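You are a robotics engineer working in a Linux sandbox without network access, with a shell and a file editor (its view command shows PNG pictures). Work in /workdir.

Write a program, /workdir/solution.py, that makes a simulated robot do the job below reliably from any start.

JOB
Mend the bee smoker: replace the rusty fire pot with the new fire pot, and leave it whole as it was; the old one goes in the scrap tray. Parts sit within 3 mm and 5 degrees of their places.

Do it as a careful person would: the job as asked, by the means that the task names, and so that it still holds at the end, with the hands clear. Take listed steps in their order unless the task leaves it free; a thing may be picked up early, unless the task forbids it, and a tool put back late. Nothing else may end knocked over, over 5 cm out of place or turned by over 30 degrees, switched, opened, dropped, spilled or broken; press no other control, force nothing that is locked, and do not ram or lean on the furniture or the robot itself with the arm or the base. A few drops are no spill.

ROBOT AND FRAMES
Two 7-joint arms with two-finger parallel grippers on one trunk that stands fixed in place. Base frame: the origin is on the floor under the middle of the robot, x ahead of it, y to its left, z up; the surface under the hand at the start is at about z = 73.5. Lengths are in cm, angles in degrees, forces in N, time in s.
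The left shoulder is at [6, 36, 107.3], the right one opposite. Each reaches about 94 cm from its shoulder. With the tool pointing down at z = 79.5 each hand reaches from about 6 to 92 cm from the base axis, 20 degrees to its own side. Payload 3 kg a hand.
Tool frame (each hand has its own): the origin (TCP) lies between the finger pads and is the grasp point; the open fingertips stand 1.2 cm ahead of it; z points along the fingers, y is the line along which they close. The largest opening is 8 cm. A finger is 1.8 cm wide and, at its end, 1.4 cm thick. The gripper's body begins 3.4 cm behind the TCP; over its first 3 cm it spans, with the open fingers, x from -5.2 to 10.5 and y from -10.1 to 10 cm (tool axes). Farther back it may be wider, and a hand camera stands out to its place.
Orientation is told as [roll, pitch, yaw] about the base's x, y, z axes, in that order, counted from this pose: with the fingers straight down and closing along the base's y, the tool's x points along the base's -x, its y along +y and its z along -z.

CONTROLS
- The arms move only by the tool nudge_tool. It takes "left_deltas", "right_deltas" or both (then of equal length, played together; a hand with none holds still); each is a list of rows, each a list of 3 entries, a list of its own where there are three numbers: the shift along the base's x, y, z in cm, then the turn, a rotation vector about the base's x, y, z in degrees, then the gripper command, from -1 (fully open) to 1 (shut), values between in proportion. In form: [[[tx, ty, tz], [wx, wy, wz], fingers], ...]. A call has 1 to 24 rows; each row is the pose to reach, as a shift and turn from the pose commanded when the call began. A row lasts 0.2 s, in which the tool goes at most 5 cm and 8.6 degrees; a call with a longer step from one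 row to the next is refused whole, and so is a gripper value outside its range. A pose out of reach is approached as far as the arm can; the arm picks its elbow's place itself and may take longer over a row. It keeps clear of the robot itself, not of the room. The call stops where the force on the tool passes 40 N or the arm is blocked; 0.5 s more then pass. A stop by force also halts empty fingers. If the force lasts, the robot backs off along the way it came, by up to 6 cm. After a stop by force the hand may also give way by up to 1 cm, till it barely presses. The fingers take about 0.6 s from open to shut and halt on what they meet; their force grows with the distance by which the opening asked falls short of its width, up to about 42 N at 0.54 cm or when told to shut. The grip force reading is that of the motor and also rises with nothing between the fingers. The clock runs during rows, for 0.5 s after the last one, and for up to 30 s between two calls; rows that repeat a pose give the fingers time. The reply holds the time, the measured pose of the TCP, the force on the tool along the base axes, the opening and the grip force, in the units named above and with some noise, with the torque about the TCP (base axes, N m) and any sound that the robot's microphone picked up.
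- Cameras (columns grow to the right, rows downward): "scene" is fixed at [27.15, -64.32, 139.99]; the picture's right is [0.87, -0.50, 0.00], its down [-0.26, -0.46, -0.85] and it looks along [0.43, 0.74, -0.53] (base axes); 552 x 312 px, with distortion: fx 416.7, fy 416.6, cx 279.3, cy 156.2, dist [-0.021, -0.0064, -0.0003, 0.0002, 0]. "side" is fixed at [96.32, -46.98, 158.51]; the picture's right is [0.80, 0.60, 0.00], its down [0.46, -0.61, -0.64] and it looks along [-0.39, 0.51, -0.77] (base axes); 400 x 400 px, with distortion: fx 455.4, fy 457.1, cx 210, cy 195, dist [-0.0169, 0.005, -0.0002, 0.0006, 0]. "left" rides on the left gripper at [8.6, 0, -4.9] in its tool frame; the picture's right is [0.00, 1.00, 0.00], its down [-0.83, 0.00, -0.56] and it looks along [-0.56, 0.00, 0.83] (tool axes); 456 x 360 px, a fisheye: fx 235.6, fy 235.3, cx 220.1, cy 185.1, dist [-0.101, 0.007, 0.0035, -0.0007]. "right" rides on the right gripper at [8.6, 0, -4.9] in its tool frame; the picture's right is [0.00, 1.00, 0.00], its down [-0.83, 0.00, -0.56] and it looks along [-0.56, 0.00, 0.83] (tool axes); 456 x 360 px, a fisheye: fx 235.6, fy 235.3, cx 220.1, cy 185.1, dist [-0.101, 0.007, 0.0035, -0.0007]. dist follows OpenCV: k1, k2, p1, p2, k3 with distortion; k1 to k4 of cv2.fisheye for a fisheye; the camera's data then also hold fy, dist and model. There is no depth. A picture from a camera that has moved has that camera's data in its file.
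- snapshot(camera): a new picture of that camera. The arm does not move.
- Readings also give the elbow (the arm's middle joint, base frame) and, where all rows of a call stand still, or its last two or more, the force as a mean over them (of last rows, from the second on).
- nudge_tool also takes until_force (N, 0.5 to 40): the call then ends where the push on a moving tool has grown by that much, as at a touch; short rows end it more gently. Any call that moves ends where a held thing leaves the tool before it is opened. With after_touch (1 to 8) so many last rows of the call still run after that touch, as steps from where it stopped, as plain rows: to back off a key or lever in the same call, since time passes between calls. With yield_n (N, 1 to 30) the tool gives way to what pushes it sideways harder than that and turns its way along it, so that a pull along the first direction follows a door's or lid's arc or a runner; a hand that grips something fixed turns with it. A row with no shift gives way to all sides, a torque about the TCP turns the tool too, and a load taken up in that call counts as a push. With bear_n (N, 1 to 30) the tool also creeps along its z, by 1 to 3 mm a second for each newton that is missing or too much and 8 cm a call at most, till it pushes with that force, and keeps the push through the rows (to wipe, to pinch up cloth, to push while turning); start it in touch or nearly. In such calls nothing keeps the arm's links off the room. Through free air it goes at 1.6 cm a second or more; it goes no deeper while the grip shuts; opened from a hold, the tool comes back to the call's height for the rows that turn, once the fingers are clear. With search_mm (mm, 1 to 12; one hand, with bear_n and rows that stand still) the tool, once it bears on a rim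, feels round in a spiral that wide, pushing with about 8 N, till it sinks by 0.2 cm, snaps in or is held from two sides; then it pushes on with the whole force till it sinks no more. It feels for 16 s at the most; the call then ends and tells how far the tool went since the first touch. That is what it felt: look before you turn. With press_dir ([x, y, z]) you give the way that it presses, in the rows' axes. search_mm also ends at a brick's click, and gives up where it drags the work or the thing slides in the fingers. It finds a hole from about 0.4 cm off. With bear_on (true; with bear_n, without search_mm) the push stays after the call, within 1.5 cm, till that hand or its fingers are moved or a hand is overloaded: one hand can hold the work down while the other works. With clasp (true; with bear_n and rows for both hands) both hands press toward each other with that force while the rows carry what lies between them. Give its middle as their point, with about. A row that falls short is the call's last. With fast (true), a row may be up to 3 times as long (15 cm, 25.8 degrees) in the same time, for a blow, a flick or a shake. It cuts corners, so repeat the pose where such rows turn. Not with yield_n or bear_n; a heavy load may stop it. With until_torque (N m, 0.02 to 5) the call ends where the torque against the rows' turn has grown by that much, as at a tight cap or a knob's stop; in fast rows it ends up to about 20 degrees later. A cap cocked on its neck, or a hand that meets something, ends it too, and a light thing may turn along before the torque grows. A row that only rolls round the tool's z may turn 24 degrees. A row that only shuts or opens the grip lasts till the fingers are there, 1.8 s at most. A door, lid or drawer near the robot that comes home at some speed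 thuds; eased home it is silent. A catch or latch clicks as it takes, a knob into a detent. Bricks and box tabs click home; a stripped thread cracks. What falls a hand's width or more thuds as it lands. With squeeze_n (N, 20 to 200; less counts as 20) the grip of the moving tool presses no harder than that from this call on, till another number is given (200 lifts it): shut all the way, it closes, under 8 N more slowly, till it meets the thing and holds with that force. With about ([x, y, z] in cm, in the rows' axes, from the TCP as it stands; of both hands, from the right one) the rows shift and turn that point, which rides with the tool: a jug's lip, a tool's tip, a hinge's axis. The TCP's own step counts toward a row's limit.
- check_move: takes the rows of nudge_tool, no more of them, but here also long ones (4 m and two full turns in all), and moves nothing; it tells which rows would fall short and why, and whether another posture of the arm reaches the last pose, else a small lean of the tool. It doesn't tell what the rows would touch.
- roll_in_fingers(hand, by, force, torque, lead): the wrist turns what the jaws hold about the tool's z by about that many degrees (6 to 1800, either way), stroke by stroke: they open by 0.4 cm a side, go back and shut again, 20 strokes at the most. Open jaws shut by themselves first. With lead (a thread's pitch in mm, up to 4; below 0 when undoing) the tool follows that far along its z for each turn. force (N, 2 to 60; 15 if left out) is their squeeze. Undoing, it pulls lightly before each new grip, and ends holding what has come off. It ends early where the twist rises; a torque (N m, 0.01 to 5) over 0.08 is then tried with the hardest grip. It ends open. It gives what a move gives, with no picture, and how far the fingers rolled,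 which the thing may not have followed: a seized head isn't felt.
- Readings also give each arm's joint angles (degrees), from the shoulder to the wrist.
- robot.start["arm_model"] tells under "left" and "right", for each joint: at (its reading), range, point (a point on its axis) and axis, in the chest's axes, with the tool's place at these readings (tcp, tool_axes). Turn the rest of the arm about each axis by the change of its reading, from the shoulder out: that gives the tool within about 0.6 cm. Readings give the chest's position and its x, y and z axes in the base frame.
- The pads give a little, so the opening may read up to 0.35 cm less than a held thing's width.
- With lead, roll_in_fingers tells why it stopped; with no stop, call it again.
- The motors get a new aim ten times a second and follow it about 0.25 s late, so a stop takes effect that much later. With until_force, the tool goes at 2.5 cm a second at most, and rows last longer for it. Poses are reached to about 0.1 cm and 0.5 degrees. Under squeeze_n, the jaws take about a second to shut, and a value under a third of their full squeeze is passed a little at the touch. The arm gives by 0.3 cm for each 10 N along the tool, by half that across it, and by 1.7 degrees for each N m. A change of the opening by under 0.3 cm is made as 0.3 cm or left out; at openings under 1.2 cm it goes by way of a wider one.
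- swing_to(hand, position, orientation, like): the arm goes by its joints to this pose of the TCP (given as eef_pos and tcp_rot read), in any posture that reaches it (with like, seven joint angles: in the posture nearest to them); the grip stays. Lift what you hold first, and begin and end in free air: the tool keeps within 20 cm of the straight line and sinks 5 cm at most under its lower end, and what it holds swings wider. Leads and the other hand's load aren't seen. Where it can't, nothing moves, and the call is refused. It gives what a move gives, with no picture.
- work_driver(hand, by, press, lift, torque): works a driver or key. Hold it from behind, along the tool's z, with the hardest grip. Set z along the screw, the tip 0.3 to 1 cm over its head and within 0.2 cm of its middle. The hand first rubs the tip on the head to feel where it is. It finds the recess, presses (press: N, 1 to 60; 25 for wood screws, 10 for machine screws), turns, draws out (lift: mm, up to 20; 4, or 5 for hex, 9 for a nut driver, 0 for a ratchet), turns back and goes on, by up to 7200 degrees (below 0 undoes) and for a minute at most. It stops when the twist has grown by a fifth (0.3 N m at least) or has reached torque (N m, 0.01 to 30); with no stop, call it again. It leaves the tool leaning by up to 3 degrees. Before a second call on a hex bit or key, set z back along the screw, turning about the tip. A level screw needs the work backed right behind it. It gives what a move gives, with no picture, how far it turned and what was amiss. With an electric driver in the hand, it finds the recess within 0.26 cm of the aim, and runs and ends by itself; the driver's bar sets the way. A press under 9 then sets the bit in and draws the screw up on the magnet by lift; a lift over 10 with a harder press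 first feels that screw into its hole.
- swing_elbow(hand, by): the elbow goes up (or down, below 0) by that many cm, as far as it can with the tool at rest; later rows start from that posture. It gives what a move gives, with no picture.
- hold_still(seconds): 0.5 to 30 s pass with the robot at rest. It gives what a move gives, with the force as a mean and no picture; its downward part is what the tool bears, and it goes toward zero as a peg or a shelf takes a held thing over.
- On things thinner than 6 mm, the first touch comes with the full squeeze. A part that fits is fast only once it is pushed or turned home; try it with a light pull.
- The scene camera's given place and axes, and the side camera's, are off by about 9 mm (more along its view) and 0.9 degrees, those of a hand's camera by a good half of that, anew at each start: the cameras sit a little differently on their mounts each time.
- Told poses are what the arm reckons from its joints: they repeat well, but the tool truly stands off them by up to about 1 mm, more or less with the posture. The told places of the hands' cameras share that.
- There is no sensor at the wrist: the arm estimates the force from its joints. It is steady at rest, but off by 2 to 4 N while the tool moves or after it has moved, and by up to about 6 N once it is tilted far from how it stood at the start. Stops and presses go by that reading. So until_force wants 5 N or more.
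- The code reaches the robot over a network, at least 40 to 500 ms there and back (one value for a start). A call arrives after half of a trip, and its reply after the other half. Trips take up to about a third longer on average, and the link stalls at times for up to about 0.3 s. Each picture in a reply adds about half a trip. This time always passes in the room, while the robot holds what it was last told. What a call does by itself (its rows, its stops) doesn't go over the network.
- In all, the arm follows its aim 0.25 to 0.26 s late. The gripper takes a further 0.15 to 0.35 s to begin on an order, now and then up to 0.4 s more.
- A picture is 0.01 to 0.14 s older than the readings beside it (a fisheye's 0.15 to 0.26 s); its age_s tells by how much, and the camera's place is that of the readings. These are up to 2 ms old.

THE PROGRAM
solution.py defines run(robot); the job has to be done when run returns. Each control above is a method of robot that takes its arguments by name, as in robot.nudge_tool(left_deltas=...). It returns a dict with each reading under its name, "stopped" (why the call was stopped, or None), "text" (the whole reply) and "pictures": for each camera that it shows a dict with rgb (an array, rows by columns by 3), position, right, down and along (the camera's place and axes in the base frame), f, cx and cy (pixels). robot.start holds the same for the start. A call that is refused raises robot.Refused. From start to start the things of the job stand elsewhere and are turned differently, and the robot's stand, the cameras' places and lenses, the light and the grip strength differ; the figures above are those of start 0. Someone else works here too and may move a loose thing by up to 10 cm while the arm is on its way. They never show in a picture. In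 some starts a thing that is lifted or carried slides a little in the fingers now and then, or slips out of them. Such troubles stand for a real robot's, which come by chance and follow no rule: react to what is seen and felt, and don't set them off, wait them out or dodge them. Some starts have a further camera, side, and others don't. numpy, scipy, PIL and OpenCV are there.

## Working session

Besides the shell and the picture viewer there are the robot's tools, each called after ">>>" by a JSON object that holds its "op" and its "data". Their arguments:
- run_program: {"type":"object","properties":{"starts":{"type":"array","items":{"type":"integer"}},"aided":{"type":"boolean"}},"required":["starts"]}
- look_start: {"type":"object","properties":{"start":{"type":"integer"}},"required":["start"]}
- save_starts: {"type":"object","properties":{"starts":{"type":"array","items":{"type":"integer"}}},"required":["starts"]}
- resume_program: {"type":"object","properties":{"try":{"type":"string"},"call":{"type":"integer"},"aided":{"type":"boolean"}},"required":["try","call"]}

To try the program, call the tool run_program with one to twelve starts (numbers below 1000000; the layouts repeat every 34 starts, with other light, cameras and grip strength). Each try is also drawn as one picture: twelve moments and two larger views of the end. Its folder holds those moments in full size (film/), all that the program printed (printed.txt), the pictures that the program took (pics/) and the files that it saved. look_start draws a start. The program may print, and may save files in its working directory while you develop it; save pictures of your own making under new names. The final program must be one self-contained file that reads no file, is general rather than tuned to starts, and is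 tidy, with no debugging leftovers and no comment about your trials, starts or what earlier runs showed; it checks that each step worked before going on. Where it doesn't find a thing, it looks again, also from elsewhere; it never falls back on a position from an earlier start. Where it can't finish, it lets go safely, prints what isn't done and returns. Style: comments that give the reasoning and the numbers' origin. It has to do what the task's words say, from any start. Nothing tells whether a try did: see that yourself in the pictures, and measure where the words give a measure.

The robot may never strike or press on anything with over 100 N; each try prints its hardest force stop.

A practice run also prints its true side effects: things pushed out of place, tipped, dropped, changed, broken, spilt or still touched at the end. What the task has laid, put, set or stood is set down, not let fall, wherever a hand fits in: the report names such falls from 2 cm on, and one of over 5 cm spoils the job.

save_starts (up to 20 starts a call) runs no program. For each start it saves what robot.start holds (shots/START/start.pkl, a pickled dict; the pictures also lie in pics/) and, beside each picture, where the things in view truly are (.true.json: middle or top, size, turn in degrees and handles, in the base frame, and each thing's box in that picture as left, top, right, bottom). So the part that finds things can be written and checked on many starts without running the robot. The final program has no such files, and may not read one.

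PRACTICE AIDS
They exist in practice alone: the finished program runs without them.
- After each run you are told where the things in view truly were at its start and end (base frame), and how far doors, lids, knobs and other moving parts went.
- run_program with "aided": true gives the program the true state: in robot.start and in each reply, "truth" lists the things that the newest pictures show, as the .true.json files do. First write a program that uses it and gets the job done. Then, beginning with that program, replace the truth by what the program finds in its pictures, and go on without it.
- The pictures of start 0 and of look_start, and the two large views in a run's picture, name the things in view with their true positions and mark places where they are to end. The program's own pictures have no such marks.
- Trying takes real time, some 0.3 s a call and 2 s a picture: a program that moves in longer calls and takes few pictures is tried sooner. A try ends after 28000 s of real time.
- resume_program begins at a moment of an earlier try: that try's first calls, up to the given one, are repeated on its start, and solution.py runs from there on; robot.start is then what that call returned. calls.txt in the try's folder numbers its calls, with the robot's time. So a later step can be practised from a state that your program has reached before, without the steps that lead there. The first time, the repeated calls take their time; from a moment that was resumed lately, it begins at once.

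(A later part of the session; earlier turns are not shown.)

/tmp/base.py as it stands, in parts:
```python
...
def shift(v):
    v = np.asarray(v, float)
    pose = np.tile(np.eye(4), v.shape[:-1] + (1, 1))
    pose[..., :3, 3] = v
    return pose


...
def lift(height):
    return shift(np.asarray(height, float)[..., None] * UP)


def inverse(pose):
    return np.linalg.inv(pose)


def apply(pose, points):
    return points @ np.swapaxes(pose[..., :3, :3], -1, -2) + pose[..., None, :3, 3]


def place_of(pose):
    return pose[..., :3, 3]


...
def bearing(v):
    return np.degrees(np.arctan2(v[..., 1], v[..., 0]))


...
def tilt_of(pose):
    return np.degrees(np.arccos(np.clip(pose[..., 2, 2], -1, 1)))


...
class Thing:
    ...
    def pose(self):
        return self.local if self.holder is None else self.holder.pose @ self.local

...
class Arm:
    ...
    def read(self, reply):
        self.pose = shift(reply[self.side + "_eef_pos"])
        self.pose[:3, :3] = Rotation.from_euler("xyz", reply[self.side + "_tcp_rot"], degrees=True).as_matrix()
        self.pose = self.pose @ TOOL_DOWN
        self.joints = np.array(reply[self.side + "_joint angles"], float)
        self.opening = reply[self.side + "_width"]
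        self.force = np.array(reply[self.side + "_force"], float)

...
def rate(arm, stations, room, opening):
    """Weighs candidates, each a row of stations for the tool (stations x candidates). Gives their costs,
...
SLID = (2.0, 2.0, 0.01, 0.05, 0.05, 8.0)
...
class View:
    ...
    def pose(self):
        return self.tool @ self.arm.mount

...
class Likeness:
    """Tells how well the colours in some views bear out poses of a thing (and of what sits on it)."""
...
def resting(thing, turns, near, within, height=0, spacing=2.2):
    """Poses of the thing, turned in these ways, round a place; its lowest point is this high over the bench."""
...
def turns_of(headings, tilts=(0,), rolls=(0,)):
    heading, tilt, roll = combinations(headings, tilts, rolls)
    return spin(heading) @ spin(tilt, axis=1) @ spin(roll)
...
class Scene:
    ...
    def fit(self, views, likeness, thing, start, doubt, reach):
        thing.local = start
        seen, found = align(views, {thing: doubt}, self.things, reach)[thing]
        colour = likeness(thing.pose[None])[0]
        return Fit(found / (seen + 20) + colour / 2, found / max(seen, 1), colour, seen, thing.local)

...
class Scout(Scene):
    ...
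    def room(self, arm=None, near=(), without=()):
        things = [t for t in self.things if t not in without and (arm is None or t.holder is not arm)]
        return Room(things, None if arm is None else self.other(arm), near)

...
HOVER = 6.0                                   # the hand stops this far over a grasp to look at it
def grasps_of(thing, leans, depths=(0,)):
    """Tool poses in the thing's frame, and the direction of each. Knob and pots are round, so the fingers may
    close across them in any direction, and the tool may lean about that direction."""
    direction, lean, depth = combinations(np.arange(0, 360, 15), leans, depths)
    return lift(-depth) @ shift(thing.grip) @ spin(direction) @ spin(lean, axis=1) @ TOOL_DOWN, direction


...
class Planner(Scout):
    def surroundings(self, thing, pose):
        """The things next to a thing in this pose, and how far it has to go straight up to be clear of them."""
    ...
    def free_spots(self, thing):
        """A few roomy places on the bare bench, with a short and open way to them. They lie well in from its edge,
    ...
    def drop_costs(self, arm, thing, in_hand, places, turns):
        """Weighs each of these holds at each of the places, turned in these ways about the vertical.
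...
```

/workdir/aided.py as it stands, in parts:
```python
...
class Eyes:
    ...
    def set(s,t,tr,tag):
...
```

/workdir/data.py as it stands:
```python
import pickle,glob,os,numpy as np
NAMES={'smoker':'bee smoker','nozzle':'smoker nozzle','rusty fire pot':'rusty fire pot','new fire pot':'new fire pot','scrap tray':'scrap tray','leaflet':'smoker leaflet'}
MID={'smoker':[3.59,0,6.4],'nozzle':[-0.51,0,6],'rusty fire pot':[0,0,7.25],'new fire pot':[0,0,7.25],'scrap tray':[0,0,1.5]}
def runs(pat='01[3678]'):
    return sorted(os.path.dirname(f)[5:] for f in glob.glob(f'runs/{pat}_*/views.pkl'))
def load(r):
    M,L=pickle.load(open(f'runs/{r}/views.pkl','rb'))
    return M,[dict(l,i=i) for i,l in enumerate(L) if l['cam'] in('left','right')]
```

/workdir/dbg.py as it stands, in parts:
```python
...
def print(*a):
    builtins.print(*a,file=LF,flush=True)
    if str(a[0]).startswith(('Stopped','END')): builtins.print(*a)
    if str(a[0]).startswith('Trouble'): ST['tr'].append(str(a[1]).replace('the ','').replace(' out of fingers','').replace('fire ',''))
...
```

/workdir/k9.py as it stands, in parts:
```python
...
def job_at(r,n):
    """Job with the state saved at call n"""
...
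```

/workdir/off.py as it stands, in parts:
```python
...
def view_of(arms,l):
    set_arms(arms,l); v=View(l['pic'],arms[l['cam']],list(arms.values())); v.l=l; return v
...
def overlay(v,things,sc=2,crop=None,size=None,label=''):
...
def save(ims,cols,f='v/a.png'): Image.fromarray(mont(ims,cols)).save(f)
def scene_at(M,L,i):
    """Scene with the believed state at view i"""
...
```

```bash
cd /workdir && cat src/60_steps*
```

```text
# ---------------------------------------------------------------- the job

def heard(sound, reply):
    return any(line.startswith("heard") and sound in line for line in reply["text"].splitlines())


class Job(Planner):
    def __init__(self, robot):
        super().__init__(robot)
        self.taken_at = None                            # the tool's pose at the last grasp
        self.tight = True                               # whether the nozzle may be snapped onto the can
        self.refits = 0

    def listen(self, reply):
        self.tight &= not heard("pop", reply)
        super().listen(reply)

    def take(self, arm, thing, grasp):
        """Hovers over the thing, looks again, comes down and grips."""
        arm.fingers = 1 - 2 * thing.opening / FULL_OPENING
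        self.travel(arm, lift(HOVER) @ thing.pose @ grasp)
        if self.look(*([self.smoker] if thing.holder is self.smoker else []), thing):
            raise Trouble(f"the {thing.name} has been moved")
        goal = thing.pose @ grasp
        arm.settle(lift(2.5) @ goal)
        if self.lower(arm, goal, 0) > 0.5:
            raise Trouble(f"the fingers met something on the way down to the {thing.name}")
        arm.set_fingers(0)
        if abs(arm.opening - thing.width + 0.1) > 0.4:  # the pads give, so it reads a little under the width
            raise Trouble(f"the fingers missed the {thing.name}")
        thing.put(thing.pose, arm)
        thing.local[1, 3] -= apply(thing.local, thing.grip[None])[0, 1]      # the fingers centre what they take
        thing.placed, self.taken_at = False, arm.pose

    def lower(self, arm, goal, beyond=0.4):
        """Straight down till something bears, or that far past the goal. Gives the height left over the goal."""
        for _ in range(3):
            height = arm.pose[2, 3]
            reply = arm.trace([lift(-beyond) @ goal], 0.11, until_force=6)
            # The force reading drifts in motion, so a stop is believed only if the hand will not go on.
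            if not reply["stopped"] or arm.pose[2, 3] - goal[2, 3] < 0.25 or height - arm.pose[2, 3] < 0.3:
                break
        return arm.pose[2, 3] - goal[2, 3]

    def let_go(self, thing):
        arm = thing.holder
        self.lay(thing, thing.pose)
        arm.set_fingers(thing.opening)
        arm.glide(lift(HOVER) @ arm.pose)

    def lift_clear(self, thing):
        arm = thing.holder
        if arm.trace([lift(self.surroundings(thing, thing.pose)[1]) @ arm.pose], 0.35)["stopped"]:
            raise Trouble(f"the {thing.name} is caught")

    def pick_up(self, thing, places, free_turn):
        """Takes the thing so that it can go to one of the places. Gives its pose there, or None if it can't."""
        if not thing.held:
            arm, grasp = self.plan_pick(thing, places, free_turn)
            if arm is None:
                return None
            lay_flat = not thing.standing
            self.stand_by(self.other(arm), thing.centre)
            self.take(arm, thing, grasp)
            self.lift_clear(thing)
            if lay_flat:                                # held by one end, it may have swung in the fingers
                self.look(thing)
        return self.plan_drop(thing, places, free_turn)

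    def line_up(self, thing, goal, height, target=None):
        """Holds the thing that high over its goal, by eye. The goal goes along with the target, if there is one.
        Gives the tool's pose for the goal."""
        arm, targets = thing.holder, [] if target is None else [target]
        goal = goal if target is None else inverse(target.pose) @ goal

        def aim():
            return (goal if target is None else target.pose @ goal) @ inverse(thing.local)
        for _ in range(4):
            shifted = self.look(thing, *targets)
            far, angle = gap_between(arm.pose, lift(height) @ aim())
            if shifted:
                self.travel(arm, lift(height) @ aim())
            arm.settle(lift(height) @ aim())
            if far < 0.4 and angle < 2.5:
                return aim()
        raise Trouble(f"the {thing.name} could not be lined up")

    def bring_over(self, thing, goal, target=None):
        """Carries the thing to just over its goal. At the smoker, the other camera comes near to help."""
        arm, height = thing.holder, self.surroundings(thing, goal)[1] + 0.6
        self.stand_by(self.other(arm), place_of(goal))
        self.travel(arm, lift(height) @ goal @ inverse(thing.local))
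        if target is self.smoker:
            self.view_from(self.other(arm), place_of(target.pose) + CAN_RIM * UP, -30, 32, 32)
        return self.line_up(thing, goal, height, target)

    def set_down(self, thing, goal, target=None):
        if self.lower(thing.holder, self.bring_over(thing, goal, target)) > 1:
            raise Trouble(f"the {thing.name} met something before it stood")
        self.let_go(thing)
        self.look(*([] if target is None else [target]), thing)

    def park(self, thing):
        """Stands the thing on a free part of the bench, from where it can be taken anew."""
        goal = self.pick_up(thing, self.free_spots(thing), True)
        if goal is None:
            if not thing.held:
                self.lose(thing)                        # it may not lie as it seems to, so it is looked for anew
            raise Trouble(f"no way to move the {thing.name}")
        self.set_down(thing, goal)

    # ------------------------------------------------------------ the steps

    def take_nozzle_off(self):
        """The nozzle sits tighter than the smoker weighs. So one hand holds the bellows down, and the other
        rocks the nozzle off by its knob, which takes less force than a straight pull."""
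        puller, grasp, press = self.plan_pull()
        if puller is None:
            raise Trouble("the two hands can't both reach the smoker")
        holder = self.other(puller)
        self.stand_by(puller, self.smoker.centre)
        holder.fingers = 1
        self.travel(holder, lift(HOVER) @ self.smoker.pose @ press)
        if self.look(self.smoker):
            raise Trouble("the smoker has been moved")
        holder.settle(lift(1.5) @ self.smoker.pose @ press)
        if not holder.glide(lift(-1.2) @ self.smoker.pose @ press, 0.06, until_force=5)["stopped"]:
            raise Trouble("the fingers did not meet the bellows")
        self.take(puller, self.nozzle, grasp)
        body, held = self.smoker.pose, inverse(self.nozzle.local)
        start = puller.pose @ inverse(body @ rocking(0) @ held)
        puller.trace([start @ lift(a / 30) @ body @ rocking(a) @ held for a in range(2, 13, 2)], 0.12)
        puller.trace([lift(1) @ puller.pose, lift(2.4) @ self.taken_at], 0.12)
        self.look(self.nozzle, self.smoker)             # a smoker that had come along would not be on the bench
        self.tight = False
        self.lift_clear(self.nozzle)
        holder.glide(lift(2) @ holder.pose)

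    def scrap_old_pot(self):
        places = self.tray.pose @ shift(box((0, -3, 3), [0], [TRAY_FLOOR]))
        goal = self.pick_up(self.old_pot, places, True)
        if goal is None and not self.old_pot.held and self.in_tray(self.old_pot):
            self.old_pot.placed = True                  # it has fallen in where no fingers get at it
        elif goal is None:
            self.park(self.old_pot)
        else:
            self.set_down(self.old_pot, goal, self.tray)
            self.old_pot.placed = self.in_tray(self.old_pot)

    def fit_new_pot(self):
        pot = self.new_pot
        goal = self.pick_up(pot, (self.smoker.pose @ lift(CAN_FLOOR))[None], True) if tilt_of(pot.pose) < 30 else None
        if goal is None:
            return self.park(pot)
        self.set_down(pot, goal, self.smoker)
        # The can leaves 5 mm of play and the task allows 3. Beyond two more tries the measure itself is in doubt.
        pot.placed = pot.holder is self.smoker and (norm(place_of(pot.local)[:2]) < 0.25 or self.refits >= 2)
        self.refits += not pot.placed

    def put_nozzle_on(self):
        nozzle, smoker = self.nozzle, self.smoker
        goal = self.pick_up(nozzle, (smoker.pose @ lift(NOZZLE_SEAT))[None], False)
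        if goal is None:
            return self.park(nozzle)
        arm = nozzle.holder
        if self.lower(arm, lift(1.8) @ self.bring_over(nozzle, goal, smoker), 0) > 0.4:
            raise Trouble("the nozzle did not go over the fire pot")
        home = self.line_up(nozzle, smoker.pose @ lift(NOZZLE_SEAT), 1.8, smoker)
        self.tight = True
        # Push fits take 5 to 45 N. The push goes on for a quarter second after its stop, so the faster it is, the
        # further it passes the force asked: by about 5 N at the first pace and 15 N at the last.
        for force, pace in ((22, 0.04), (36, 0.04), (38, 0.07)):
            snapped = heard("snap", arm.trace([lift(-2.2) @ home], pace, until_force=force))
            if snapped:
                break
        if arm.pose[2, 3] < home[2, 3]:
            arm.glide(home, 0.2)                        # ease off, so that nothing springs when the fingers open
        self.let_go(nozzle)
        self.look(smoker, nozzle)
        error = inverse(smoker.pose @ lift(NOZZLE_SEAT)) @ nozzle.pose
        far, angle = gap_between(np.eye(4), error)
        nozzle.placed = far < 0.35 and angle < 5 and (snapped or error[2, 3] < 0.12)
        if nozzle.placed:
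            nozzle.put(nozzle.pose, smoker, fast=True)

    def next_step(self):
        """What is to be done next, going by where the things are; None when all is done."""
        nozzle, mended = self.nozzle, self.old_pot.placed and self.new_pot.placed
        if nozzle.placed and mended:
            return None
        if self.tight and not nozzle.held and gap_between(nozzle.pose, self.smoker.pose @ lift(NOZZLE_SEAT))[0] < 1:
            return self.take_nozzle_off
        if not (mended if nozzle.held else nozzle.standing and not self.in_tray(nozzle)):
            return lambda: self.park(nozzle)
        if not self.old_pot.placed:
            return self.scrap_old_pot
        return self.put_nozzle_on if mended else self.fit_new_pot

    def regroup(self):
        """After a mishap: gets the hands clear."""
        for arm in sorted(self.arms, key=lambda a: self.load_of(a) is None):
            thing = self.load_of(arm)
            if thing and gap_between(arm.pose, self.taken_at)[0] < 2.8:
                self.lower(arm, self.taken_at, 0)       # it has not come free, so it goes back
                self.let_go(thing)
            elif thing:
                self.lift_clear(thing)
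            elif arm.pose[2, 3] < BENCH + 27:           # among the things, whose tops reach 24 cm
                arm.set_fingers(min(arm.opening + 1.6, FULL_OPENING) if arm.opening > 0.5 else 0)
                arm.glide(lift(HOVER) @ arm.pose)
        for arm in self.arms:
            if not self.load_of(arm):
                self.stand_by(arm)

    def work(self):
        self.survey()
        shaken = False
        for _ in range(30):                             # the job has five steps; the rest is for mishaps
            try:
                if shaken:
                    self.regroup()
                for thing in list(self.things):
                    if thing.lost:
                        self.find(thing)
                if shaken:                              # only now, since a thing not yet found may hide others
                    self.look(*self.things)
                    shaken = False
                step = self.next_step()
                if step is None:
                    for arm in self.arms:
                        self.stand_by(arm)
                    self.look(self.smoker, self.tray, self.old_pot)
                    self.old_pot.placed = self.in_tray(self.old_pot)
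                    if self.old_pot.placed:
                        return
                else:
                    step()
            except (Trouble, self.robot.Refused) as trouble:
                print("Trouble:", trouble)
                shaken = True
        raise Hopeless("too many mishaps")

    def give_up(self):
        """Sets down what is held, straight below if need be, and draws the hands back."""
        for arm in self.arms:
            thing = self.load_of(arm)
            with suppress(Trouble, Hopeless, self.robot.Refused):
                if thing:
                    self.park(thing)
            with suppress(Trouble, self.robot.Refused):
                if thing and thing.held:
                    self.lower(arm, lift(BENCH - apply(thing.pose, thing.skin)[:, 2].min()) @ arm.pose)
                    self.let_go(thing)
        with suppress(Trouble, self.robot.Refused):
            self.regroup()


def run(robot):
    job = Job(robot)
    try:
        job.work()
        print("Done: the rusty fire pot is in the scrap tray, the new one is in the can, and the nozzle is back on.")
    except (Trouble, Hopeless, robot.Refused) as trouble:
        job.give_up()
        left = [text for thing, text in ((job.old_pot, "rusty fire pot into the scrap tray"),
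                                         (job.new_pot, "new fire pot into the can"),
                                         (job.nozzle, "nozzle back on")) if not thing.placed]
        print(f"Stopped: {trouble}. Not done: {', '.join(left) or 'the last check'}.")
```

```bash
cd /workdir && cat dbg.py && cat build.sh && cat k9.py && cat off.py && cat sub.py && ls runs | tail -30
```

```text
# ---------------------------------------------------------------- development only
import pickle,time,traceback
NAMES={'smoker':'bee smoker','nozzle':'smoker nozzle','rusty fire pot':'rusty fire pot','new fire pot':'new fire pot','scrap tray':'scrap tray','leaflet':'smoker leaflet'}
MID={'smoker':[3.59,0,6.4],'nozzle':[-0.51,0,6],'rusty fire pot':[0,0,7.25],'new fire pot':[0,0,7.25],'scrap tray':[0,0,1.5]}
LOG=[]; TR={}; ST={'n':0,'t':0,'tag':'start','job':None,'tr':[]}
import builtins
LF=open('log.txt','w')
def print(*a):
    builtins.print(*a,file=LF,flush=True)
    if str(a[0]).startswith(('Stopped','END')): builtins.print(*a)
    if str(a[0]).startswith('Trouble'): ST['tr'].append(str(a[1]).replace('the ','').replace(' out of fingers','').replace('fire ',''))
np.set_printoptions(suppress=True,precision=2,linewidth=200)
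class Spy:
    def __init__(s,r): s.r=r; s.start=r.start; s.Refused=r.Refused
    def __getattr__(s,k):
        def f(**kw):
            o=getattr(s.r,k)(**kw); ST['n']+=1; ST['t']=o.get('clock',ST['t'])
            h=[l for l in o['text'].split('\n') if 'heard' in l]
            if h or (o['stopped'] and ('until_force' not in kw or 'as much as' not in o['stopped'])): print('      call',ST['n'],'t',ST['t'],(o['stopped'] or '')[:90],h)
            if kw.get('until_force',0)>20:
                side='left' if 'left_deltas' in kw else 'right'; print('      push',kw['until_force'],'z',o[side+'_eef_pos'][2],o[side+'_force'],bool(o['stopped']))
            note(o); return o
        return f
def note(o):
    j=ST['job']
    if not o.get('pictures'): return
    tr={t['name']:t for t in o.get('truth') or []}; TR.update({k:(v,ST['n']) for k,v in tr.items()})
    for c,p in o['pictures'].items():
        if c in('left','right'):
            LOG.append(dict(tag=ST['tag'],n=ST['n'],cam=c,pic=p,truth=tr,arms={a.side:dict(pose=a.pose,joints=a.joints,opening=a.opening,mount=a.mount) for a in j.arms},
               things={t.name:(t.pose,t.holder.side if t.held else None) for t in j.things},
               state={t.name:(t.local,t.holder and (t.holder.side if t.held else t.holder.name),t.fast,t.standing,t.placed) for t in j.things}))
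def compare(things,tag,always=False):
    for t in things:
        d,n=TR.get(NAMES[t.name],(None,0))
        if d is None or t.name not in MID or t.lost or (ST['n']-n>2 and not always): continue
        e=np.array(d['centre'])-apply(t.pose,np.array([MID[t.name]]))[0]
        yw=0 if 'pot' in t.name or d['tilt']>30 else wrap(d['yaw']-bearing(t.pose[:3,0]))
        if 'tray' in t.name: yw=wrap(2*yw)/2
        if norm(e)>0.25 or abs(yw)>2 or abs(d['tilt']-tilt_of(t.pose))>1.8: print('      OFF',tag,'view',len(LOG)-1,t.name,'held' if t.held else '',e.round(2),'yaw',round(yw,1),'tilt',d['tilt'],'believed',round(tilt_of(t.pose),1))
def wrapm(cls,name,pre=None,post=None):
    f=getattr(cls,name)
    def g(s,*a,**k):
        if pre: pre(s,*a,**k)
        r=f(s,*a,**k)
        if post: post(s,r,*a,**k)
        return r
    setattr(cls,name,g)
def head(name):
    def pre(s,*a,**k):
        ST['tag']=name; print(f"{name} {a[0].name if a else ''} [call {ST['n']} t {ST['t']:.0f} view {len(LOG)}]")
        if name!='survey':
            pickle.dump(dict(n=ST['n'],mounts={x.side:x.mount for x in s.arms},fingers={x.side:x.fingers for x in s.arms},not_bench=s.not_bench,taken_at=s.taken_at,tight=s.tight,last_seen={t.name:v for t,v in s.last_seen.items()},
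               state={t.name:(t.local,t.holder and (t.holder.side if t.held else t.holder.name),t.fast,t.standing,t.placed) for t in s.things}),open(f"state_{ST['n']}.pkl",'wb'))
    return pre
for n in('survey','take_nozzle_off','scrap_old_pot','fit_new_pot','put_nozzle_on','park','regroup','find'): wrapm(Job,n,head(n))
wrapm(Job,'survey',post=lambda s,r:(compare([s.smoker,s.tray,s.new_pot],'survey',True),print('   lost:',[t.name for t in s.things if t.lost]) if any(t.lost for t in s.things) else 0))
wrapm(Job,'look',post=lambda s,r,*a:compare(a,'look'))
wrapm(Job,'find',post=lambda s,r,t,*a:(print('   found',t.name,t.centre,'tilt',round(tilt_of(t.pose))),compare([t],'find')))
wrapm(Job,'locate',post=lambda s,r,v,t,*a,**k:print(f'      locate {t.name} {r.merit:.2f} share {r.share:.2f} col {r.colour:.2f} n {r.seen:.0f}',t.centre.round(1),round(tilt_of(t.pose))) if ST['tag']=='find' or r.merit<0.8 else 0)
wrapm(Job,'plan_pick',post=lambda s,r,t,*a:print('   pick',t.name,r[0] and r[0].side,r[0] and round(180-tilt_of(r[1]))))
wrapm(Job,'lower',post=lambda s,r,*a:print('   lower',round(r,2)) if abs(r)>0.25 else 0)
wrapm(Job,'fit_new_pot',post=lambda s,r:print('   pot off',place_of(s.new_pot.local)[:2],s.new_pot.placed))
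wrapm(Job,'put_nozzle_on',post=lambda s,r:print('   nozzle off',place_of(inverse(s.smoker.pose@lift(NOZZLE_SEAT))@s.nozzle.pose),rotvec_between(s.smoker.pose,s.nozzle.pose),s.nozzle.placed))
_init=Job.__init__
def init(s,robot):
    _init(s,robot); ST['job']=s; note(robot.start)
Job.__init__=init
_run=run
def run(robot):
    t0=time.process_time()
    try: _run(Spy(robot))
    finally:
        v=''
        if all(k in TR for k in('bee smoker','smoker nozzle')):
            s,n=TR['bee smoker'][0],TR['smoker nozzle'][0]
            B=shift(s['centre'])@spin(s['yaw'])@shift(-np.array(MID['smoker']))
            v=f"nozzle {(apply(inverse(B),np.array([n['centre']]))[0]-MID['nozzle']-NOZZLE_SEAT*UP).round(2)} yaw {wrap(n['yaw']-s['yaw'])} tilt {n['tilt']}"
        print('END',v,'cpu',round(time.process_time()-t0),ST['tr'][:6])
        pickle.dump((robot.start['arm_model'],LOG),open('views.pkl','wb'))
#!/bin/bash
# build.sh out extra... : concatenates the sources
out=$1; shift
cat src/00_head.py src/10_things.py src/20_kin.py src/25_cam.py src/30_motion.py src/40_vision.py src/45_eyes.py src/50_job.py src/60_steps.py "$@" > $out
exec(open('off.py').read())
def job_at(r,n):
    """Job with the state saved at call n"""
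    M,L=load(r); st=pickle.load(open(f'runs/{r}/state_{n}.pkl','rb'))
    R0.start=dict(START,arm_model=M); J=Job(R0); arms={a.side:a for a in J.arms}
    l=[l for l in L if l['n']<=n][-1]; set_arms(arms,l)
    for s,a in arms.items(): a.mount=st['mounts'][s]
    by={t.name:t for t in J.things}
    for t in J.things:
        loc,h,t.fast,t.standing,t.placed=st['state'][t.name]
        t.local=loc; t.holder=None if not h else arms[h] if h in arms else by[h]
    J.not_bench=st['not_bench']
    return J,arms,L
def goto(arm,goal):
    arm.joints=arm.chain.follow(arm.joints,sweep(arm.chain,arm.pose,goal,20))[0][-1]; arm.pose=goal
if __name__=='__main__':
  import re
  for r in runs('022'):
    n=int(re.search(r'park nozzle \[call (\d+)',open(f'runs/{r}/log.txt').read()).group(1))
    J,arms,L=job_at(r,n); nz=J.nozzle
    if not nz.held: continue
    arm=nz.holder; o=J.other(arm)
    J.map_bench([view_of(arms,L[i]) for i in range(10)]); set_arms(arms,L[15])
    o.joints,o.pose=L[17]['arms'][o.side]['joints'],L[17]['arms'][o.side]['pose']
    goto(arm,lift(J.surroundings(nz,nz.pose)[1])@arm.pose)
    t=time.time(); sp=J.free_spots(nz); goal=J.plan_drop(nz,sp,True)
    h=J.surroundings(nz,goal)[1]+0.6
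    P=find_way(arm,lift(h)@goal@inverse(nz.local),J.room(arm),nz)
    Q=place_of(P@nz.local)
    print(r,arm.side,'smoker',J.smoker.pose[:2,3].round(),'goal',goal[:2,3],'rank',np.argmin(norm(place_of(sp)-place_of(goal))),'edge',round(J.not_bench.query(goal[:2,3])[0]),'gap',round(J.footprints(nz).query(goal[:2,3])[0]),'vias',(Q[[0,11,31,43]]-BENCH*UP).round().tolist(),round(time.time()-t,1))
# offline harness
import subprocess,time,sys
subprocess.run(['./build.sh','/tmp/base.py']); exec(compile(open('/tmp/base.py').read(),'/tmp/base.py','exec'))
from data import *
from PIL import Image
from mont import mont
np.set_printoptions(suppress=True,linewidth=200,precision=2)
START=pickle.load(open('shots/0/start.pkl','rb'))
class R0: start=START
def make_things():
    return {t.name:t for t in [make_smoker(),make_nozzle(),make_pot('rusty fire pot',True),make_pot('new fire pot',False),make_tray(),make_leaflet()]}
def make_arms(M,L):
    R0.start=dict(START,arm_model=M)
    arms={s:Arm(R0,s,None) for s in('left','right')}
    for s,a in arms.items(): a.mount=L[0]['arms'][s].get('mount0',L[0]['arms'][s]['mount'])
    return arms
def set_arms(arms,l):
    for s,a in arms.items():
        d=l['arms'][s]; a.pose,a.joints,a.opening=d['pose'],d['joints'],d['opening']
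def view_of(arms,l):
    set_arms(arms,l); v=View(l['pic'],arms[l['cam']],list(arms.values())); v.l=l; return v
def true_pose(name,d):
    if name=='leaflet': return shift(d['centre'])@spin(d['yaw']+90)@shift([-9.65,0,-13.3])
    P=shift(d['centre'])@spin(d['yaw'])@shift(-np.array(MID[name]))
    return P
def first_truth(L,tags=('start','standby','calib')):
    tr={}
    for l in L:
        if l['tag'] in tags:
            for k,v in l['truth'].items(): tr.setdefault(k,v)
    return tr
def overlay(v,things,sc=2,crop=None,size=None,label=''):
    im=cv2.resize(v.l['pic']['rgb'],None,fx=sc,fy=sc,interpolation=cv2.INTER_CUBIC)
    for t in things:
        f=v.edges(t,things,0.2)
        if f is None: continue
        p,n,s,pl,st=f; tot=(st*np.exp(-.5*(pl/np.hypot(.06,1.2/s)[:,None])**2)).sum(-1)
        for (u,w),g in zip((v.pixels(p)+.5)*sc-.5,tot):
            cv2.circle(im,(int(u*8),int(w*8)),8,(0,255,0) if g>0.2 else (0,80,255),-1,cv2.LINE_AA,3)
    if crop is not None:
        c,half=crop; u,w=(v.pixels(np.array([c]))[0]*sc).astype(int); h=int(half*235*sc/norm(c-place_of(v.pose)))
        im=cv2.warpAffine(im,np.array([[size/2/h,0,size/2-u*size/2/h],[0,size/2/h,size/2-w*size/2/h]]),(size,size),flags=cv2.INTER_CUBIC)
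    im=im[::-1,::-1].copy()
    cv2.putText(im,f"{label} {v.l['i']} {v.l['tag']} {v.l['cam']}",(5,15),0,0.5,(255,0,0),1)
    return im
def save(ims,cols,f='v/a.png'): Image.fromarray(mont(ims,cols)).save(f)
def scene_at(M,L,i):
    """Scene with the believed state at view i"""
    S=Scene(); arms=make_arms(M,L); l=L[i]
    for s,a in arms.items(): a.mount=l['arms'][s]['mount']
    set_arms(arms,l)
    by={t.name:t for t in S.things}
    for t in S.things:
        loc,h,t.fast,t.standing,t.placed=l['state'][t.name]
        t.local=loc; t.holder=None if not h else arms[h] if h in arms else by[h]
    return S,arms
def sub(f,a,b):
    s=open(f).read(); assert s.count(a)==1,(f,a,s.count(a)); open(f,'w').write(s.replace(a,b))
022_start31
022_start32
022_start33
023_start17
024_start17
025_start17
026_start102
026_start103
026_start105
026_start106
026_start107
026_start109
026_start113
026_start127
026_start128
026_start129
026_start17
026_start24
027_start104
027_start108
027_start110
027_start111
027_start112
027_start114
027_start115
027_start116
027_start117
027_start118
027_start119
027_start120
```

```bash
cd /workdir && d=$(ls -d runs/027*110*) && echo $d && ls $d && cut -c1-220 $d/log.txt | head -150
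```

```text
runs/027_start110
calls.txt
film
film.png
log.txt
pics
printed.txt
solution.py
state_101.pkl
state_103.pkl
state_111.pkl
state_113.pkl
state_121.pkl
state_123.pkl
state_131.pkl
state_133.pkl
state_141.pkl
state_143.pkl
state_151.pkl
state_152.pkl
state_160.pkl
state_161.pkl
state_169.pkl
state_17.pkl
state_171.pkl
state_179.pkl
state_180.pkl
state_188.pkl
state_190.pkl
state_198.pkl
state_200.pkl
state_208.pkl
state_210.pkl
state_218.pkl
state_220.pkl
state_228.pkl
state_229.pkl
state_237.pkl
state_238.pkl
state_246.pkl
state_248.pkl
state_256.pkl
state_257.pkl
state_265.pkl
state_266.pkl
state_274.pkl
state_276.pkl
state_284.pkl
state_286.pkl
state_294.pkl
state_296.pkl
state_304.pkl
state_306.pkl
state_314.pkl
state_35.pkl
state_37.pkl
state_40.pkl
state_48.pkl
state_55.pkl
state_61.pkl
state_68.pkl
state_74.pkl
state_82.pkl
state_84.pkl
state_92.pkl
state_93.pkl
views.pkl
survey  [call 0 t 0 view 2]
      locate leaflet 0.78 share 0.56 col 0.45 n 2036 [102.9  -1.1  86.8] 0
take_nozzle_off  [call 17 t 40 view 10]
      call 30 t 78.9  ['heard: pop']
park nozzle [call 35 t 88 view 16]
      call 37 t 98.7 stopped in row 14 (left hand): the held thing left the tool; the commanded pose is now the []
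Trouble: the nozzle slipped out of the fingers
regroup  [call 37 t 99 view 16]
find nozzle [call 40 t 106 view 16]
      locate nozzle 1.16 share 0.98 col 0.80 n 93 [ 75.3 -20.2  77.1] 92
      locate nozzle 1.08 share 0.80 col 0.81 n 199 [ 75.6 -20.1  76.6] 96
   found nozzle [ 75.63 -20.08  76.57] tilt 96
      OFF find view 19 nozzle  [-0.44 -0.13  0.69] yaw 0 tilt 90 believed 96.1
      OFF look view 21 nozzle  [-0.31 -0.03  0.37] yaw 0 tilt 90 believed 91.9
park nozzle [call 48 t 122 view 22]
   pick nozzle right 90
      OFF look view 23 nozzle  [ 0.11 -0.12  0.68] yaw 0 tilt 90 believed 83.2
   lower 1.57
Trouble: the fingers met something on the way down to the nozzle
regroup  [call 55 t 140 view 24]
      locate leaflet 0.73 share 0.54 col 0.44 n 304 [102.6  -1.2  86.8] 0
      OFF look view 25 nozzle  [-0.49  0.53 -0.53] yaw 0 tilt 112 believed 95.4
park nozzle [call 61 t 151 view 26]
   pick nozzle right 90
      OFF look view 27 nozzle  [ 0.02  0.22 -0.36] yaw 0 tilt 112 believed 102.4
   lower 0.91
Trouble: the fingers met something on the way down to the nozzle
regroup  [call 68 t 171 view 28]
      locate leaflet 0.76 share 0.56 col 0.47 n 302 [102.7  -1.2  86.8] 0
      OFF look view 29 nozzle  [-0.41  0.16 -0.18] yaw 0 tilt 112 believed 102.3
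      OFF look view 29 rusty fire pot  [ 0.16  0.2  -0.05] yaw 0 tilt 0 believed 0.0
park nozzle [call 74 t 184 view 30]
   pick nozzle None None
Trouble: no way to move the nozzle
regroup  [call 74 t 184 view 30]
find nozzle [call 74 t 184 view 30]
      locate nozzle 1.04 share 0.84 col 0.70 n 89 [ 75.8 -17.4  76.5] 112
      locate nozzle 1.24 share 0.92 col 0.80 n 213 [ 75.8 -17.4  76.4] 112
   found nozzle [ 75.84 -17.39  76.45] tilt 112
      OFF look view 35 rusty fire pot  [ 0.11  0.24 -0.05] yaw 0 tilt 0 believed 0.0
park nozzle [call 82 t 200 view 36]
   pick nozzle None None
Trouble: no way to move the nozzle
regroup  [call 82 t 200 view 36]
find nozzle [call 84 t 210 view 36]
      locate nozzle 1.07 share 0.88 col 0.71 n 90 [ 75.9 -17.4  76.5] 111
      locate nozzle 1.26 share 0.93 col 0.83 n 199 [ 75.9 -17.4  76.5] 112
   found nozzle [ 75.87 -17.38  76.46] tilt 112
park nozzle [call 92 t 225 view 42]
   pick nozzle None None
Trouble: no way to move the nozzle
regroup  [call 92 t 225 view 42]
find nozzle [call 93 t 232 view 42]
      locate nozzle 1.07 share 0.88 col 0.71 n 90 [ 75.9 -17.4  76.5] 111
      locate nozzle 1.27 share 0.94 col 0.83 n 212 [ 75.9 -17.4  76.5] 112
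   found nozzle [ 75.86 -17.36  76.47] tilt 112
park nozzle [call 101 t 247 view 48]
   pick nozzle None None
Trouble: no way to move the nozzle
regroup  [call 101 t 247 view 48]
find nozzle [call 103 t 256 view 48]
      locate nozzle 1.06 share 0.90 col 0.65 n 91 [ 75.8 -17.4  76.5] 111
      locate nozzle 1.23 share 0.89 col 0.83 n 213 [ 75.8 -17.4  76.5] 112
   found nozzle [ 75.83 -17.41  76.47] tilt 112
      OFF look view 53 rusty fire pot  [ 0.09  0.25 -0.05] yaw 0 tilt 0 believed 0.0
park nozzle [call 111 t 270 view 54]
   pick nozzle None None
Trouble: no way to move the nozzle
regroup  [call 111 t 270 view 54]
find nozzle [call 113 t 280 view 54]
      locate nozzle 1.04 share 0.86 col 0.67 n 92 [ 75.9 -17.4  76.5] 112
      locate nozzle 1.24 share 0.90 col 0.83 n 213 [ 75.8 -17.4  76.5] 112
   found nozzle [ 75.84 -17.38  76.47] tilt 112
park nozzle [call 121 t 296 view 60]
   pick nozzle None None
Trouble: no way to move the nozzle
regroup  [call 121 t 296 view 60]
find nozzle [call 123 t 306 view 60]
      locate nozzle 1.04 share 0.90 col 0.71 n 91 [ 75.9 -17.4  76.3] 115
      locate nozzle 1.22 share 0.88 col 0.82 n 215 [ 75.9 -17.5  76.5] 111
   found nozzle [ 75.87 -17.46  76.45] tilt 111
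park nozzle [call 131 t 321 view 66]
   pick nozzle None None
Trouble: no way to move the nozzle
regroup  [call 131 t 321 view 66]
find nozzle [call 133 t 330 view 66]
      locate nozzle 1.04 share 0.88 col 0.64 n 91 [ 75.9 -17.4  76.5] 112
      locate nozzle 1.28 share 0.96 col 0.81 n 213 [ 75.9 -17.4  76.5] 112
   found nozzle [ 75.85 -17.41  76.46] tilt 112
      OFF look view 71 rusty fire pot  [ 0.09  0.23 -0.05] yaw 0 tilt 0 believed 0.0
park nozzle [call 141 t 345 view 72]
   pick nozzle None None
Trouble: no way to move the nozzle
regroup  [call 141 t 345 view 72]
find nozzle [call 143 t 354 view 72]
      locate nozzle 1.09 share 0.90 col 0.72 n 90 [ 75.9 -17.4  76.4] 111
      locate nozzle 1.25 share 0.93 col 0.81 n 199 [ 75.9 -17.4  76.5] 112
   found nozzle [ 75.85 -17.36  76.46] tilt 112
      OFF look view 77 rusty fire pot  [ 0.16  0.21 -0.05] yaw 0 tilt 0 believed 0.0
park nozzle [call 151 t 369 view 78]
   pick nozzle None None
Trouble: no way to move the nozzle
regroup  [call 151 t 369 view 78]
find nozzle [call 152 t 376 view 78]
      locate nozzle 1.06 share 0.88 col 0.68 n 90 [ 75.9 -17.4  76.5] 112
      locate nozzle 1.29 share 0.96 col 0.83 n 199 [ 75.8 -17.4  76.5] 112
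   found nozzle [ 75.8  -17.37  76.47] tilt 112
      OFF look view 83 rusty fire pot  [ 0.15  0.26 -0.05] yaw 0 tilt 0 believed 0.0
park nozzle [call 160 t 390 view 84]
   pick nozzle None None
Trouble: no way to move the nozzle
regroup  [call 160 t 390 view 84]
find nozzle [call 161 t 398 view 84]
      locate nozzle 1.09 share 0.90 col 0.71 n 90 [ 75.9 -17.4  76.4] 111
      locate nozzle 1.28 share 0.96 col 0.81 n 214 [ 75.9 -17.4  76.5] 111
   found nozzle [ 75.9  -17.36  76.45] tilt 111
park nozzle [call 169 t 413 view 90]
   pick nozzle None None
Trouble: no way to move the nozzle
regroup  [call 169 t 413 view 90]
find nozzle [call 171 t 423 view 90]
      locate nozzle 1.12 share 0.92 col 0.72 n 91 [ 75.9 -17.4  76.4] 111
      locate nozzle 1.27 share 0.94 col 0.83 n 199 [ 75.9 -17.4  76.5] 111
   found nozzle [ 75.88 -17.38  76.48] tilt 111
park nozzle [call 179 t 438 view 96]
   pick nozzle None None
Trouble: no way to move the nozzle
regroup  [call 179 t 438 view 96]
find nozzle [call 180 t 445 view 96]
      locate nozzle 1.06 share 0.90 col 0.64 n 91 [ 75.9 -17.5  76.5] 112
      locate nozzle 1.25 share 0.91 col 0.83 n 215 [ 75.8 -17.4  76.4] 112
   found nozzle [ 75.85 -17.43  76.45] tilt 112
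      OFF look view 101 rusty fire pot  [ 0.15  0.25 -0.05] yaw 0 tilt 0 believed 0.0
park nozzle [call 188 t 460 view 102]
   pick nozzle None None
Trouble: no way to move the nozzle
regroup  [call 188 t 460 view 102]
find nozzle [call 190 t 470 view 102]
      locate nozzle 1.12 share 0.91 col 0.75 n 91 [ 75.8 -17.4  76.5] 112
      locate nozzle 1.22 share 0.89 col 0.82 n 214 [ 75.8 -17.4  76.5] 112
   found nozzle [ 75.82 -17.38  76.47] tilt 112
park nozzle [call 198 t 485 view 108]
   pick nozzle None None
Trouble: no way to move the nozzle
regroup  [call 198 t 485 view 108]
find nozzle [call 200 t 495 view 108]
      locate nozzle 1.11 share 0.91 col 0.72 n 91 [ 75.9 -17.5  76.5] 112
      locate nozzle 1.27 share 0.95 col 0.81 n 213 [ 75.8 -17.4  76.5] 111
   found nozzle [ 75.83 -17.38  76.45] tilt 111
park nozzle [call 208 t 510 view 114]
```

```bash
cd /workdir && export OMP_NUM_THREADS=1 OPENBLAS_NUM_THREADS=1 && cat > k10.py <<'EOF'
__name__='x'
exec(open('k9.py').read())
J,arms,L=job_at('027_start110',82)
nz=J.nozzle
print(nz.pose, J.smoker.pose, J.new_pot.centre)
leans = [sign * lean for lean in (35, 45, 55, 65, 75, 90, 105,120,135) for sign in (-1, 1)]
grasps,dirs = grasps_of(nz, leans, [0]); grasps=grasps@lift(-0.25)
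ln=np.tile(leans,24)
beside,clear=J.surroundings(nz,nz.pose); print([b.name for b in beside],clear)
places=J.free_spots(nz); print(place_of(places))
for arm in J.arms:
    tools=nz.pose@grasps
    cost=rate(arm,np.stack([lift(max(clear,HOVER))@tools,tools]),J.room(None,[nz,*beside]),nz.opening)[0]
    ok=np.flatnonzero(np.isfinite(cost))
    print(arm.side,len(ok))
    if len(ok):
        dc=J.drop_costs(arm,nz,inverse(grasps[ok]),places,np.arange(0,360,30))[0].min((0,2))
        for k,d in zip(ok,dc): print('  dir',dirs[k],'lean',ln[k],'cost',round(cost[k],2),'tooltilt',round(180-tilt_of(tools[k])),'y_z',tools[k,2,1].round(2),'drop',round(d,2))
ims=[]
for i in (19,21,23,25,27,29):
    S,a=scene_at(M,L,i+1) if 0 else (None,None)
M,L=load('027_start110')
for i in (18,19,22,23,26,27):
    S,a=scene_at(M,L,min(i+2-i%2,len(L)-1)); v=view_of(a,L[i]); v.l['i']=i
    ims.append(overlay(v,S.things,3,(S.nozzle.centre,11),420))
save(ims,3)
EOF
python k10.py
```

```text
[[   1.    0.    0.   -0.]
 [   0.    1.    0.   -0.]
 [   0.    0.    1. -500.]
 [   0.    0.    0.    1.]] [[ 0.35  0.93  0.   78.25]
 [-0.93  0.35 -0.   -1.17]
 [-0.    0.    1.   73.5 ]
 [ 0.    0.    0.    1.  ]] [ 63.54 -23.06  80.74]
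[] 575.7
[[ 57.   -3.   73.5]
 [ 48.   -3.   73.5]
 [ 51.    6.   73.5]
 [ 51.  -12.   73.5]
 [ 66.   -9.   73.5]
 [ 48.   15.   73.5]]
left 0
right 0
```

```bash
cd /workdir && export OMP_NUM_THREADS=1 OPENBLAS_NUM_THREADS=1 && sed -i 's/^nz=J.nozzle$/nz=J.nozzle; nz.put(L[35]["things"]["nozzle"][0])/' k10.py && python k10.py
```

```text
[[  0.13   0.35   0.93  70.34]
 [  0.99  -0.13  -0.09 -16.47]
 [  0.09   0.93  -0.37  78.69]
 [  0.     0.     0.     1.  ]] [[ 0.35  0.93  0.   78.25]
 [-0.93  0.35 -0.   -1.17]
 [-0.    0.    1.   73.5 ]
 [ 0.    0.    0.    1.  ]] [ 63.54 -23.06  80.74]
['smoker', 'new fire pot'] 2.218224058597528
[[ 60.   -6.   73.5]
 [ 51.   -6.   73.5]
 [ 54.    3.   73.5]
 [ 63.    3.   73.5]
 [ 69.  -12.   73.5]
 [ 51.  -15.   73.5]]
left 0
right 0
```

View /workdir/v/a.png

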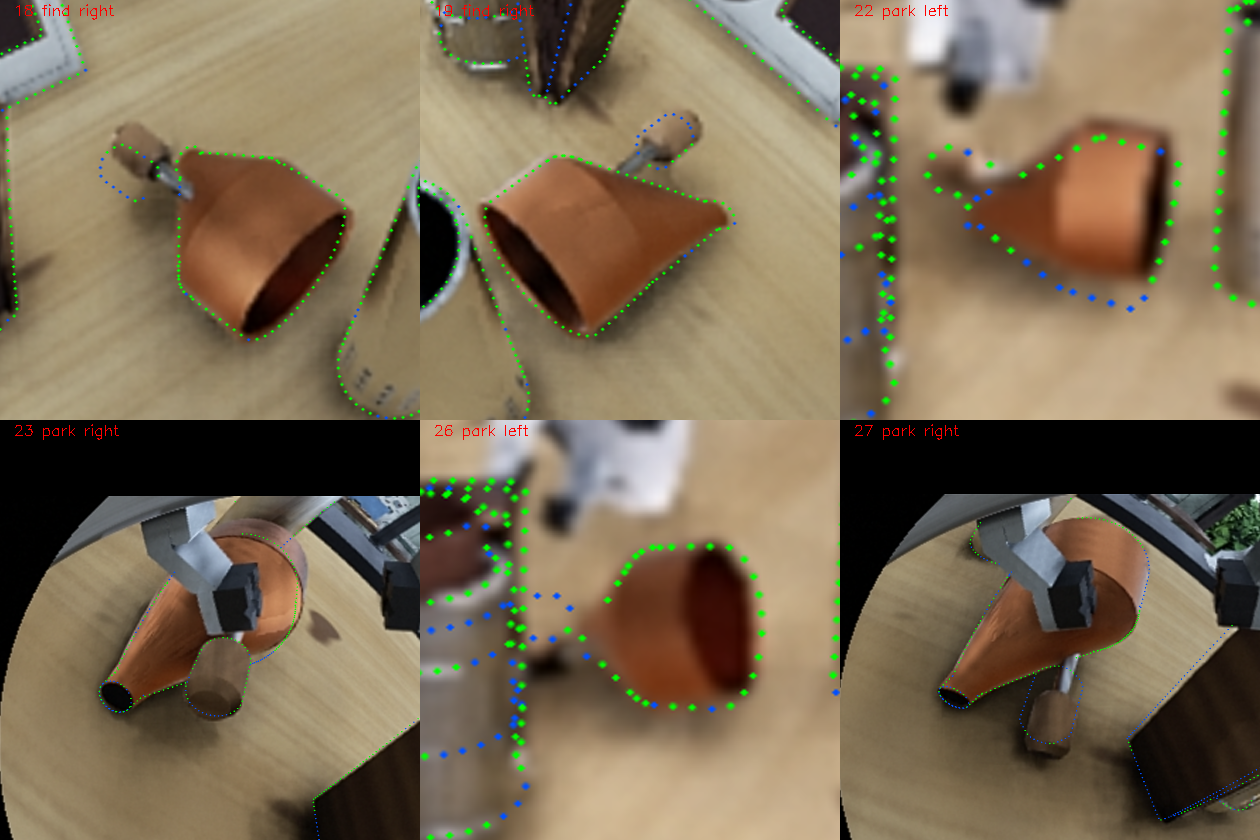

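```bash
cd /workdir && export OMP_NUM_THREADS=1 OPENBLAS_NUM_THREADS=1 && cat data.py | head -30; cat > k11.py <<'EOF'
import pickle,glob,numpy as np
for f in sorted(glob.glob('runs/*/views.pkl')):
    try: M,L=pickle.load(open(f,'rb'))
    except Exception as e: continue
    seen=set()
    for i,l in enumerate(L):
        for n,d in (l.get('truth') or {}).items():
            if ('nozzle' in n or 'pot' in n) and d.get('tilt',0)>8:
                k={'smoker nozzle':'nozzle'}.get(n,n)
                held='things' in l and k in l['things'] and l['things'][k][1]
                key=(n,round(d['tilt']/3),round(d['centre'][2]*2))
                if not held and key not in seen:
                    seen.add(key); print(f.split('/')[1],i,n,d['tilt'],np.round(d['centre'],2),d['yaw'])
EOF
python k11.py
cat > k12.py <<'EOF'
__name__='x'
exec(open('k9.py').read())
M,L=load('027_start110')
S,a=scene_at(M,L,20); nz=S.nozzle
V=[view_of(a,L[i]) for i in (18,19)]
lk=Likeness(V,nz,S.things); P0=nz.pose; c=nz.centre
print(bearing(P0[:3,2]), P0)
for roll in range(-160,161,5):
    if abs(roll)<110: continue
    P=resting(nz,turns_of([bearing(P0[:3,2])],[90],[roll]),c,1.6)[0]; P=shift((c-apply(P,nz.middle[None])[0])*[1,1,0])@P
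    f=S.fit(V,lk,nz,P,SLID,1.2); print(roll,round(f.merit,2),round(f.share,2),nz.centre, L[19]['truth']['smoker nozzle']['centre'])
EOF
python k12.py
```

```text
import pickle,glob,os,numpy as np
NAMES={'smoker':'bee smoker','nozzle':'smoker nozzle','rusty fire pot':'rusty fire pot','new fire pot':'new fire pot','scrap tray':'scrap tray','leaflet':'smoker leaflet'}
MID={'smoker':[3.59,0,6.4],'nozzle':[-0.51,0,6],'rusty fire pot':[0,0,7.25],'new fire pot':[0,0,7.25],'scrap tray':[0,0,1.5]}
def runs(pat='01[3678]'):
    return sorted(os.path.dirname(f)[5:] for f in glob.glob(f'runs/{pat}_*/views.pkl'))
def load(r):
    M,L=pickle.load(open(f'runs/{r}/views.pkl','rb'))
    return M,[dict(l,i=i) for i,l in enumerate(L) if l['cam'] in('left','right')]
016_start2 19 smoker nozzle 105 [64.7  9.6 76.8] -169.0
016_start2 20 smoker nozzle 112 [63.9  9.8 76.5] -170.0
017_start1 19 smoker nozzle 112 [76.1 -7.2 76.5] -107.0
017_start1 21 new fire pot 42 [-20.5 -34.4   9.3] -86.0
017_start1 22 new fire pot 48 [-31.1 -35.3  12.9] -90.0
017_start1 23 new fire pot 91 [-39.6 -34.8   2.9] -87.0
017_start19 19 smoker nozzle 112 [44.   7.3 76.5] -174.0
017_start19 21 new fire pot 91 [ 36.  -22.9  76.4] 143.0
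017_start21 19 smoker nozzle 112 [53.1  4.4 76.5] 44.0
017_start21 21 new fire pot 68 [ 22.4 -27.8   6.9] -17.0
017_start21 22 new fire pot 92 [ -0.8 -31.7   6.6] 89.0
017_start21 23 new fire pot 90 [ -1.2 -62.5   2.9] -81.0
017_start4 19 smoker nozzle 112 [ 54.3 -10.5  76.5] 136.0
017_start4 21 new fire pot 90 [48.2 -2.3 76.4] 28.0
017_start5 19 smoker nozzle 112 [45.6 -5.1 76.5] 174.0
018_start6 19 smoker nozzle 100 [ 62.8 -20.4  77.6] -156.0
018_start6 20 smoker nozzle 104 [ 63.7 -19.9  77.4] -149.0
018_start6 21 smoker nozzle 104 [ 64.  -19.4  77.2] -142.0
020_start12 16 smoker nozzle 16 [65.8 -9.9 91.3] -94.0
020_start8 16 smoker nozzle 112 [ 60.9 -18.1  76.5] 132.0
021_start12 16 smoker nozzle 112 [ 73.5 -40.4  76.5] -29.0
021_start14 34 smoker nozzle 112 [ 46.5 -31.4  76.5] 8.0
022_start16 16 smoker nozzle 112 [ 46.  -43.5  76.5] 107.0
022_start17 24 smoker nozzle 112 [-6.4  3.5 77. ] -40.0
022_start24 42 smoker nozzle 112 [  -2.1 -139.3    3. ] -91.0
022_start31 34 smoker nozzle 112 [ 57.  -17.2  76.5] 8.0
027_start110 16 smoker nozzle 90 [ 75.2 -20.3  77.2] 97.0
027_start110 24 smoker nozzle 112 [ 76.1 -17.1  76.5] 87.0
027_start116 15 rusty fire pot 9 [72.1  0.  82.2] -59.0
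027_start119 16 smoker nozzle 12 [67.5 -0.8 91.5] -115.0
11.27629942589304 [[ -0.1    0.2    0.98  69.74]
 [  0.83  -0.53   0.19 -20.91]
 [  0.56   0.82  -0.11  77.44]
 [  0.     0.     0.     1.  ]]
-160 0.65 0.41 [ 75.2  -19.79  77.74] [75.2, -20.3, 77.2]
-155 0.66 0.41 [ 75.25 -19.76  77.6 ] [75.2, -20.3, 77.2]
-150 0.7 0.47 [ 75.3  -19.72  77.45] [75.2, -20.3, 77.2]
-145 0.77 0.55 [ 75.35 -19.76  77.31] [75.2, -20.3, 77.2]
-140 0.77 0.54 [ 75.37 -19.73  77.25] [75.2, -20.3, 77.2]
-135 0.75 0.53 [ 75.37 -19.71  77.29] [75.2, -20.3, 77.2]
-130 0.73 0.52 [ 75.37 -19.69  77.3 ] [75.2, -20.3, 77.2]
-125 0.72 0.52 [ 75.39 -19.71  77.33] [75.2, -20.3, 77.2]
-120 0.69 0.51 [ 75.39 -19.71  77.37] [75.2, -20.3, 77.2]
-115 0.7 0.53 [ 75.4  -19.72  77.39] [75.2, -20.3, 77.2]
-110 0.69 0.51 [ 75.38 -19.66  77.43] [75.2, -20.3, 77.2]
110 1.01 0.73 [ 75.41 -20.5   77.43] [75.2, -20.3, 77.2]
115 1.06 0.78 [ 75.42 -20.46  77.39] [75.2, -20.3, 77.2]
120 1.1 0.81 [ 75.41 -20.43  77.37] [75.2, -20.3, 77.2]
125 1.14 0.83 [ 75.41 -20.38  77.33] [75.2, -20.3, 77.2]
130 1.16 0.84 [ 75.39 -20.33  77.3 ] [75.2, -20.3, 77.2]
135 1.23 0.92 [ 75.36 -20.27  77.29] [75.2, -20.3, 77.2]
140 1.24 0.94 [ 75.38 -20.26  77.26] [75.2, -20.3, 77.2]
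145 1.11 0.8 [ 75.32 -20.29  77.44] [75.2, -20.3, 77.2]
150 1.03 0.72 [ 75.28 -20.41  77.58] [75.2, -20.3, 77.2]
155 0.95 0.64 [ 75.25 -20.51  77.7 ] [75.2, -20.3, 77.2]
160 0.87 0.56 [ 75.21 -20.49  77.79] [75.2, -20.3, 77.2]
```

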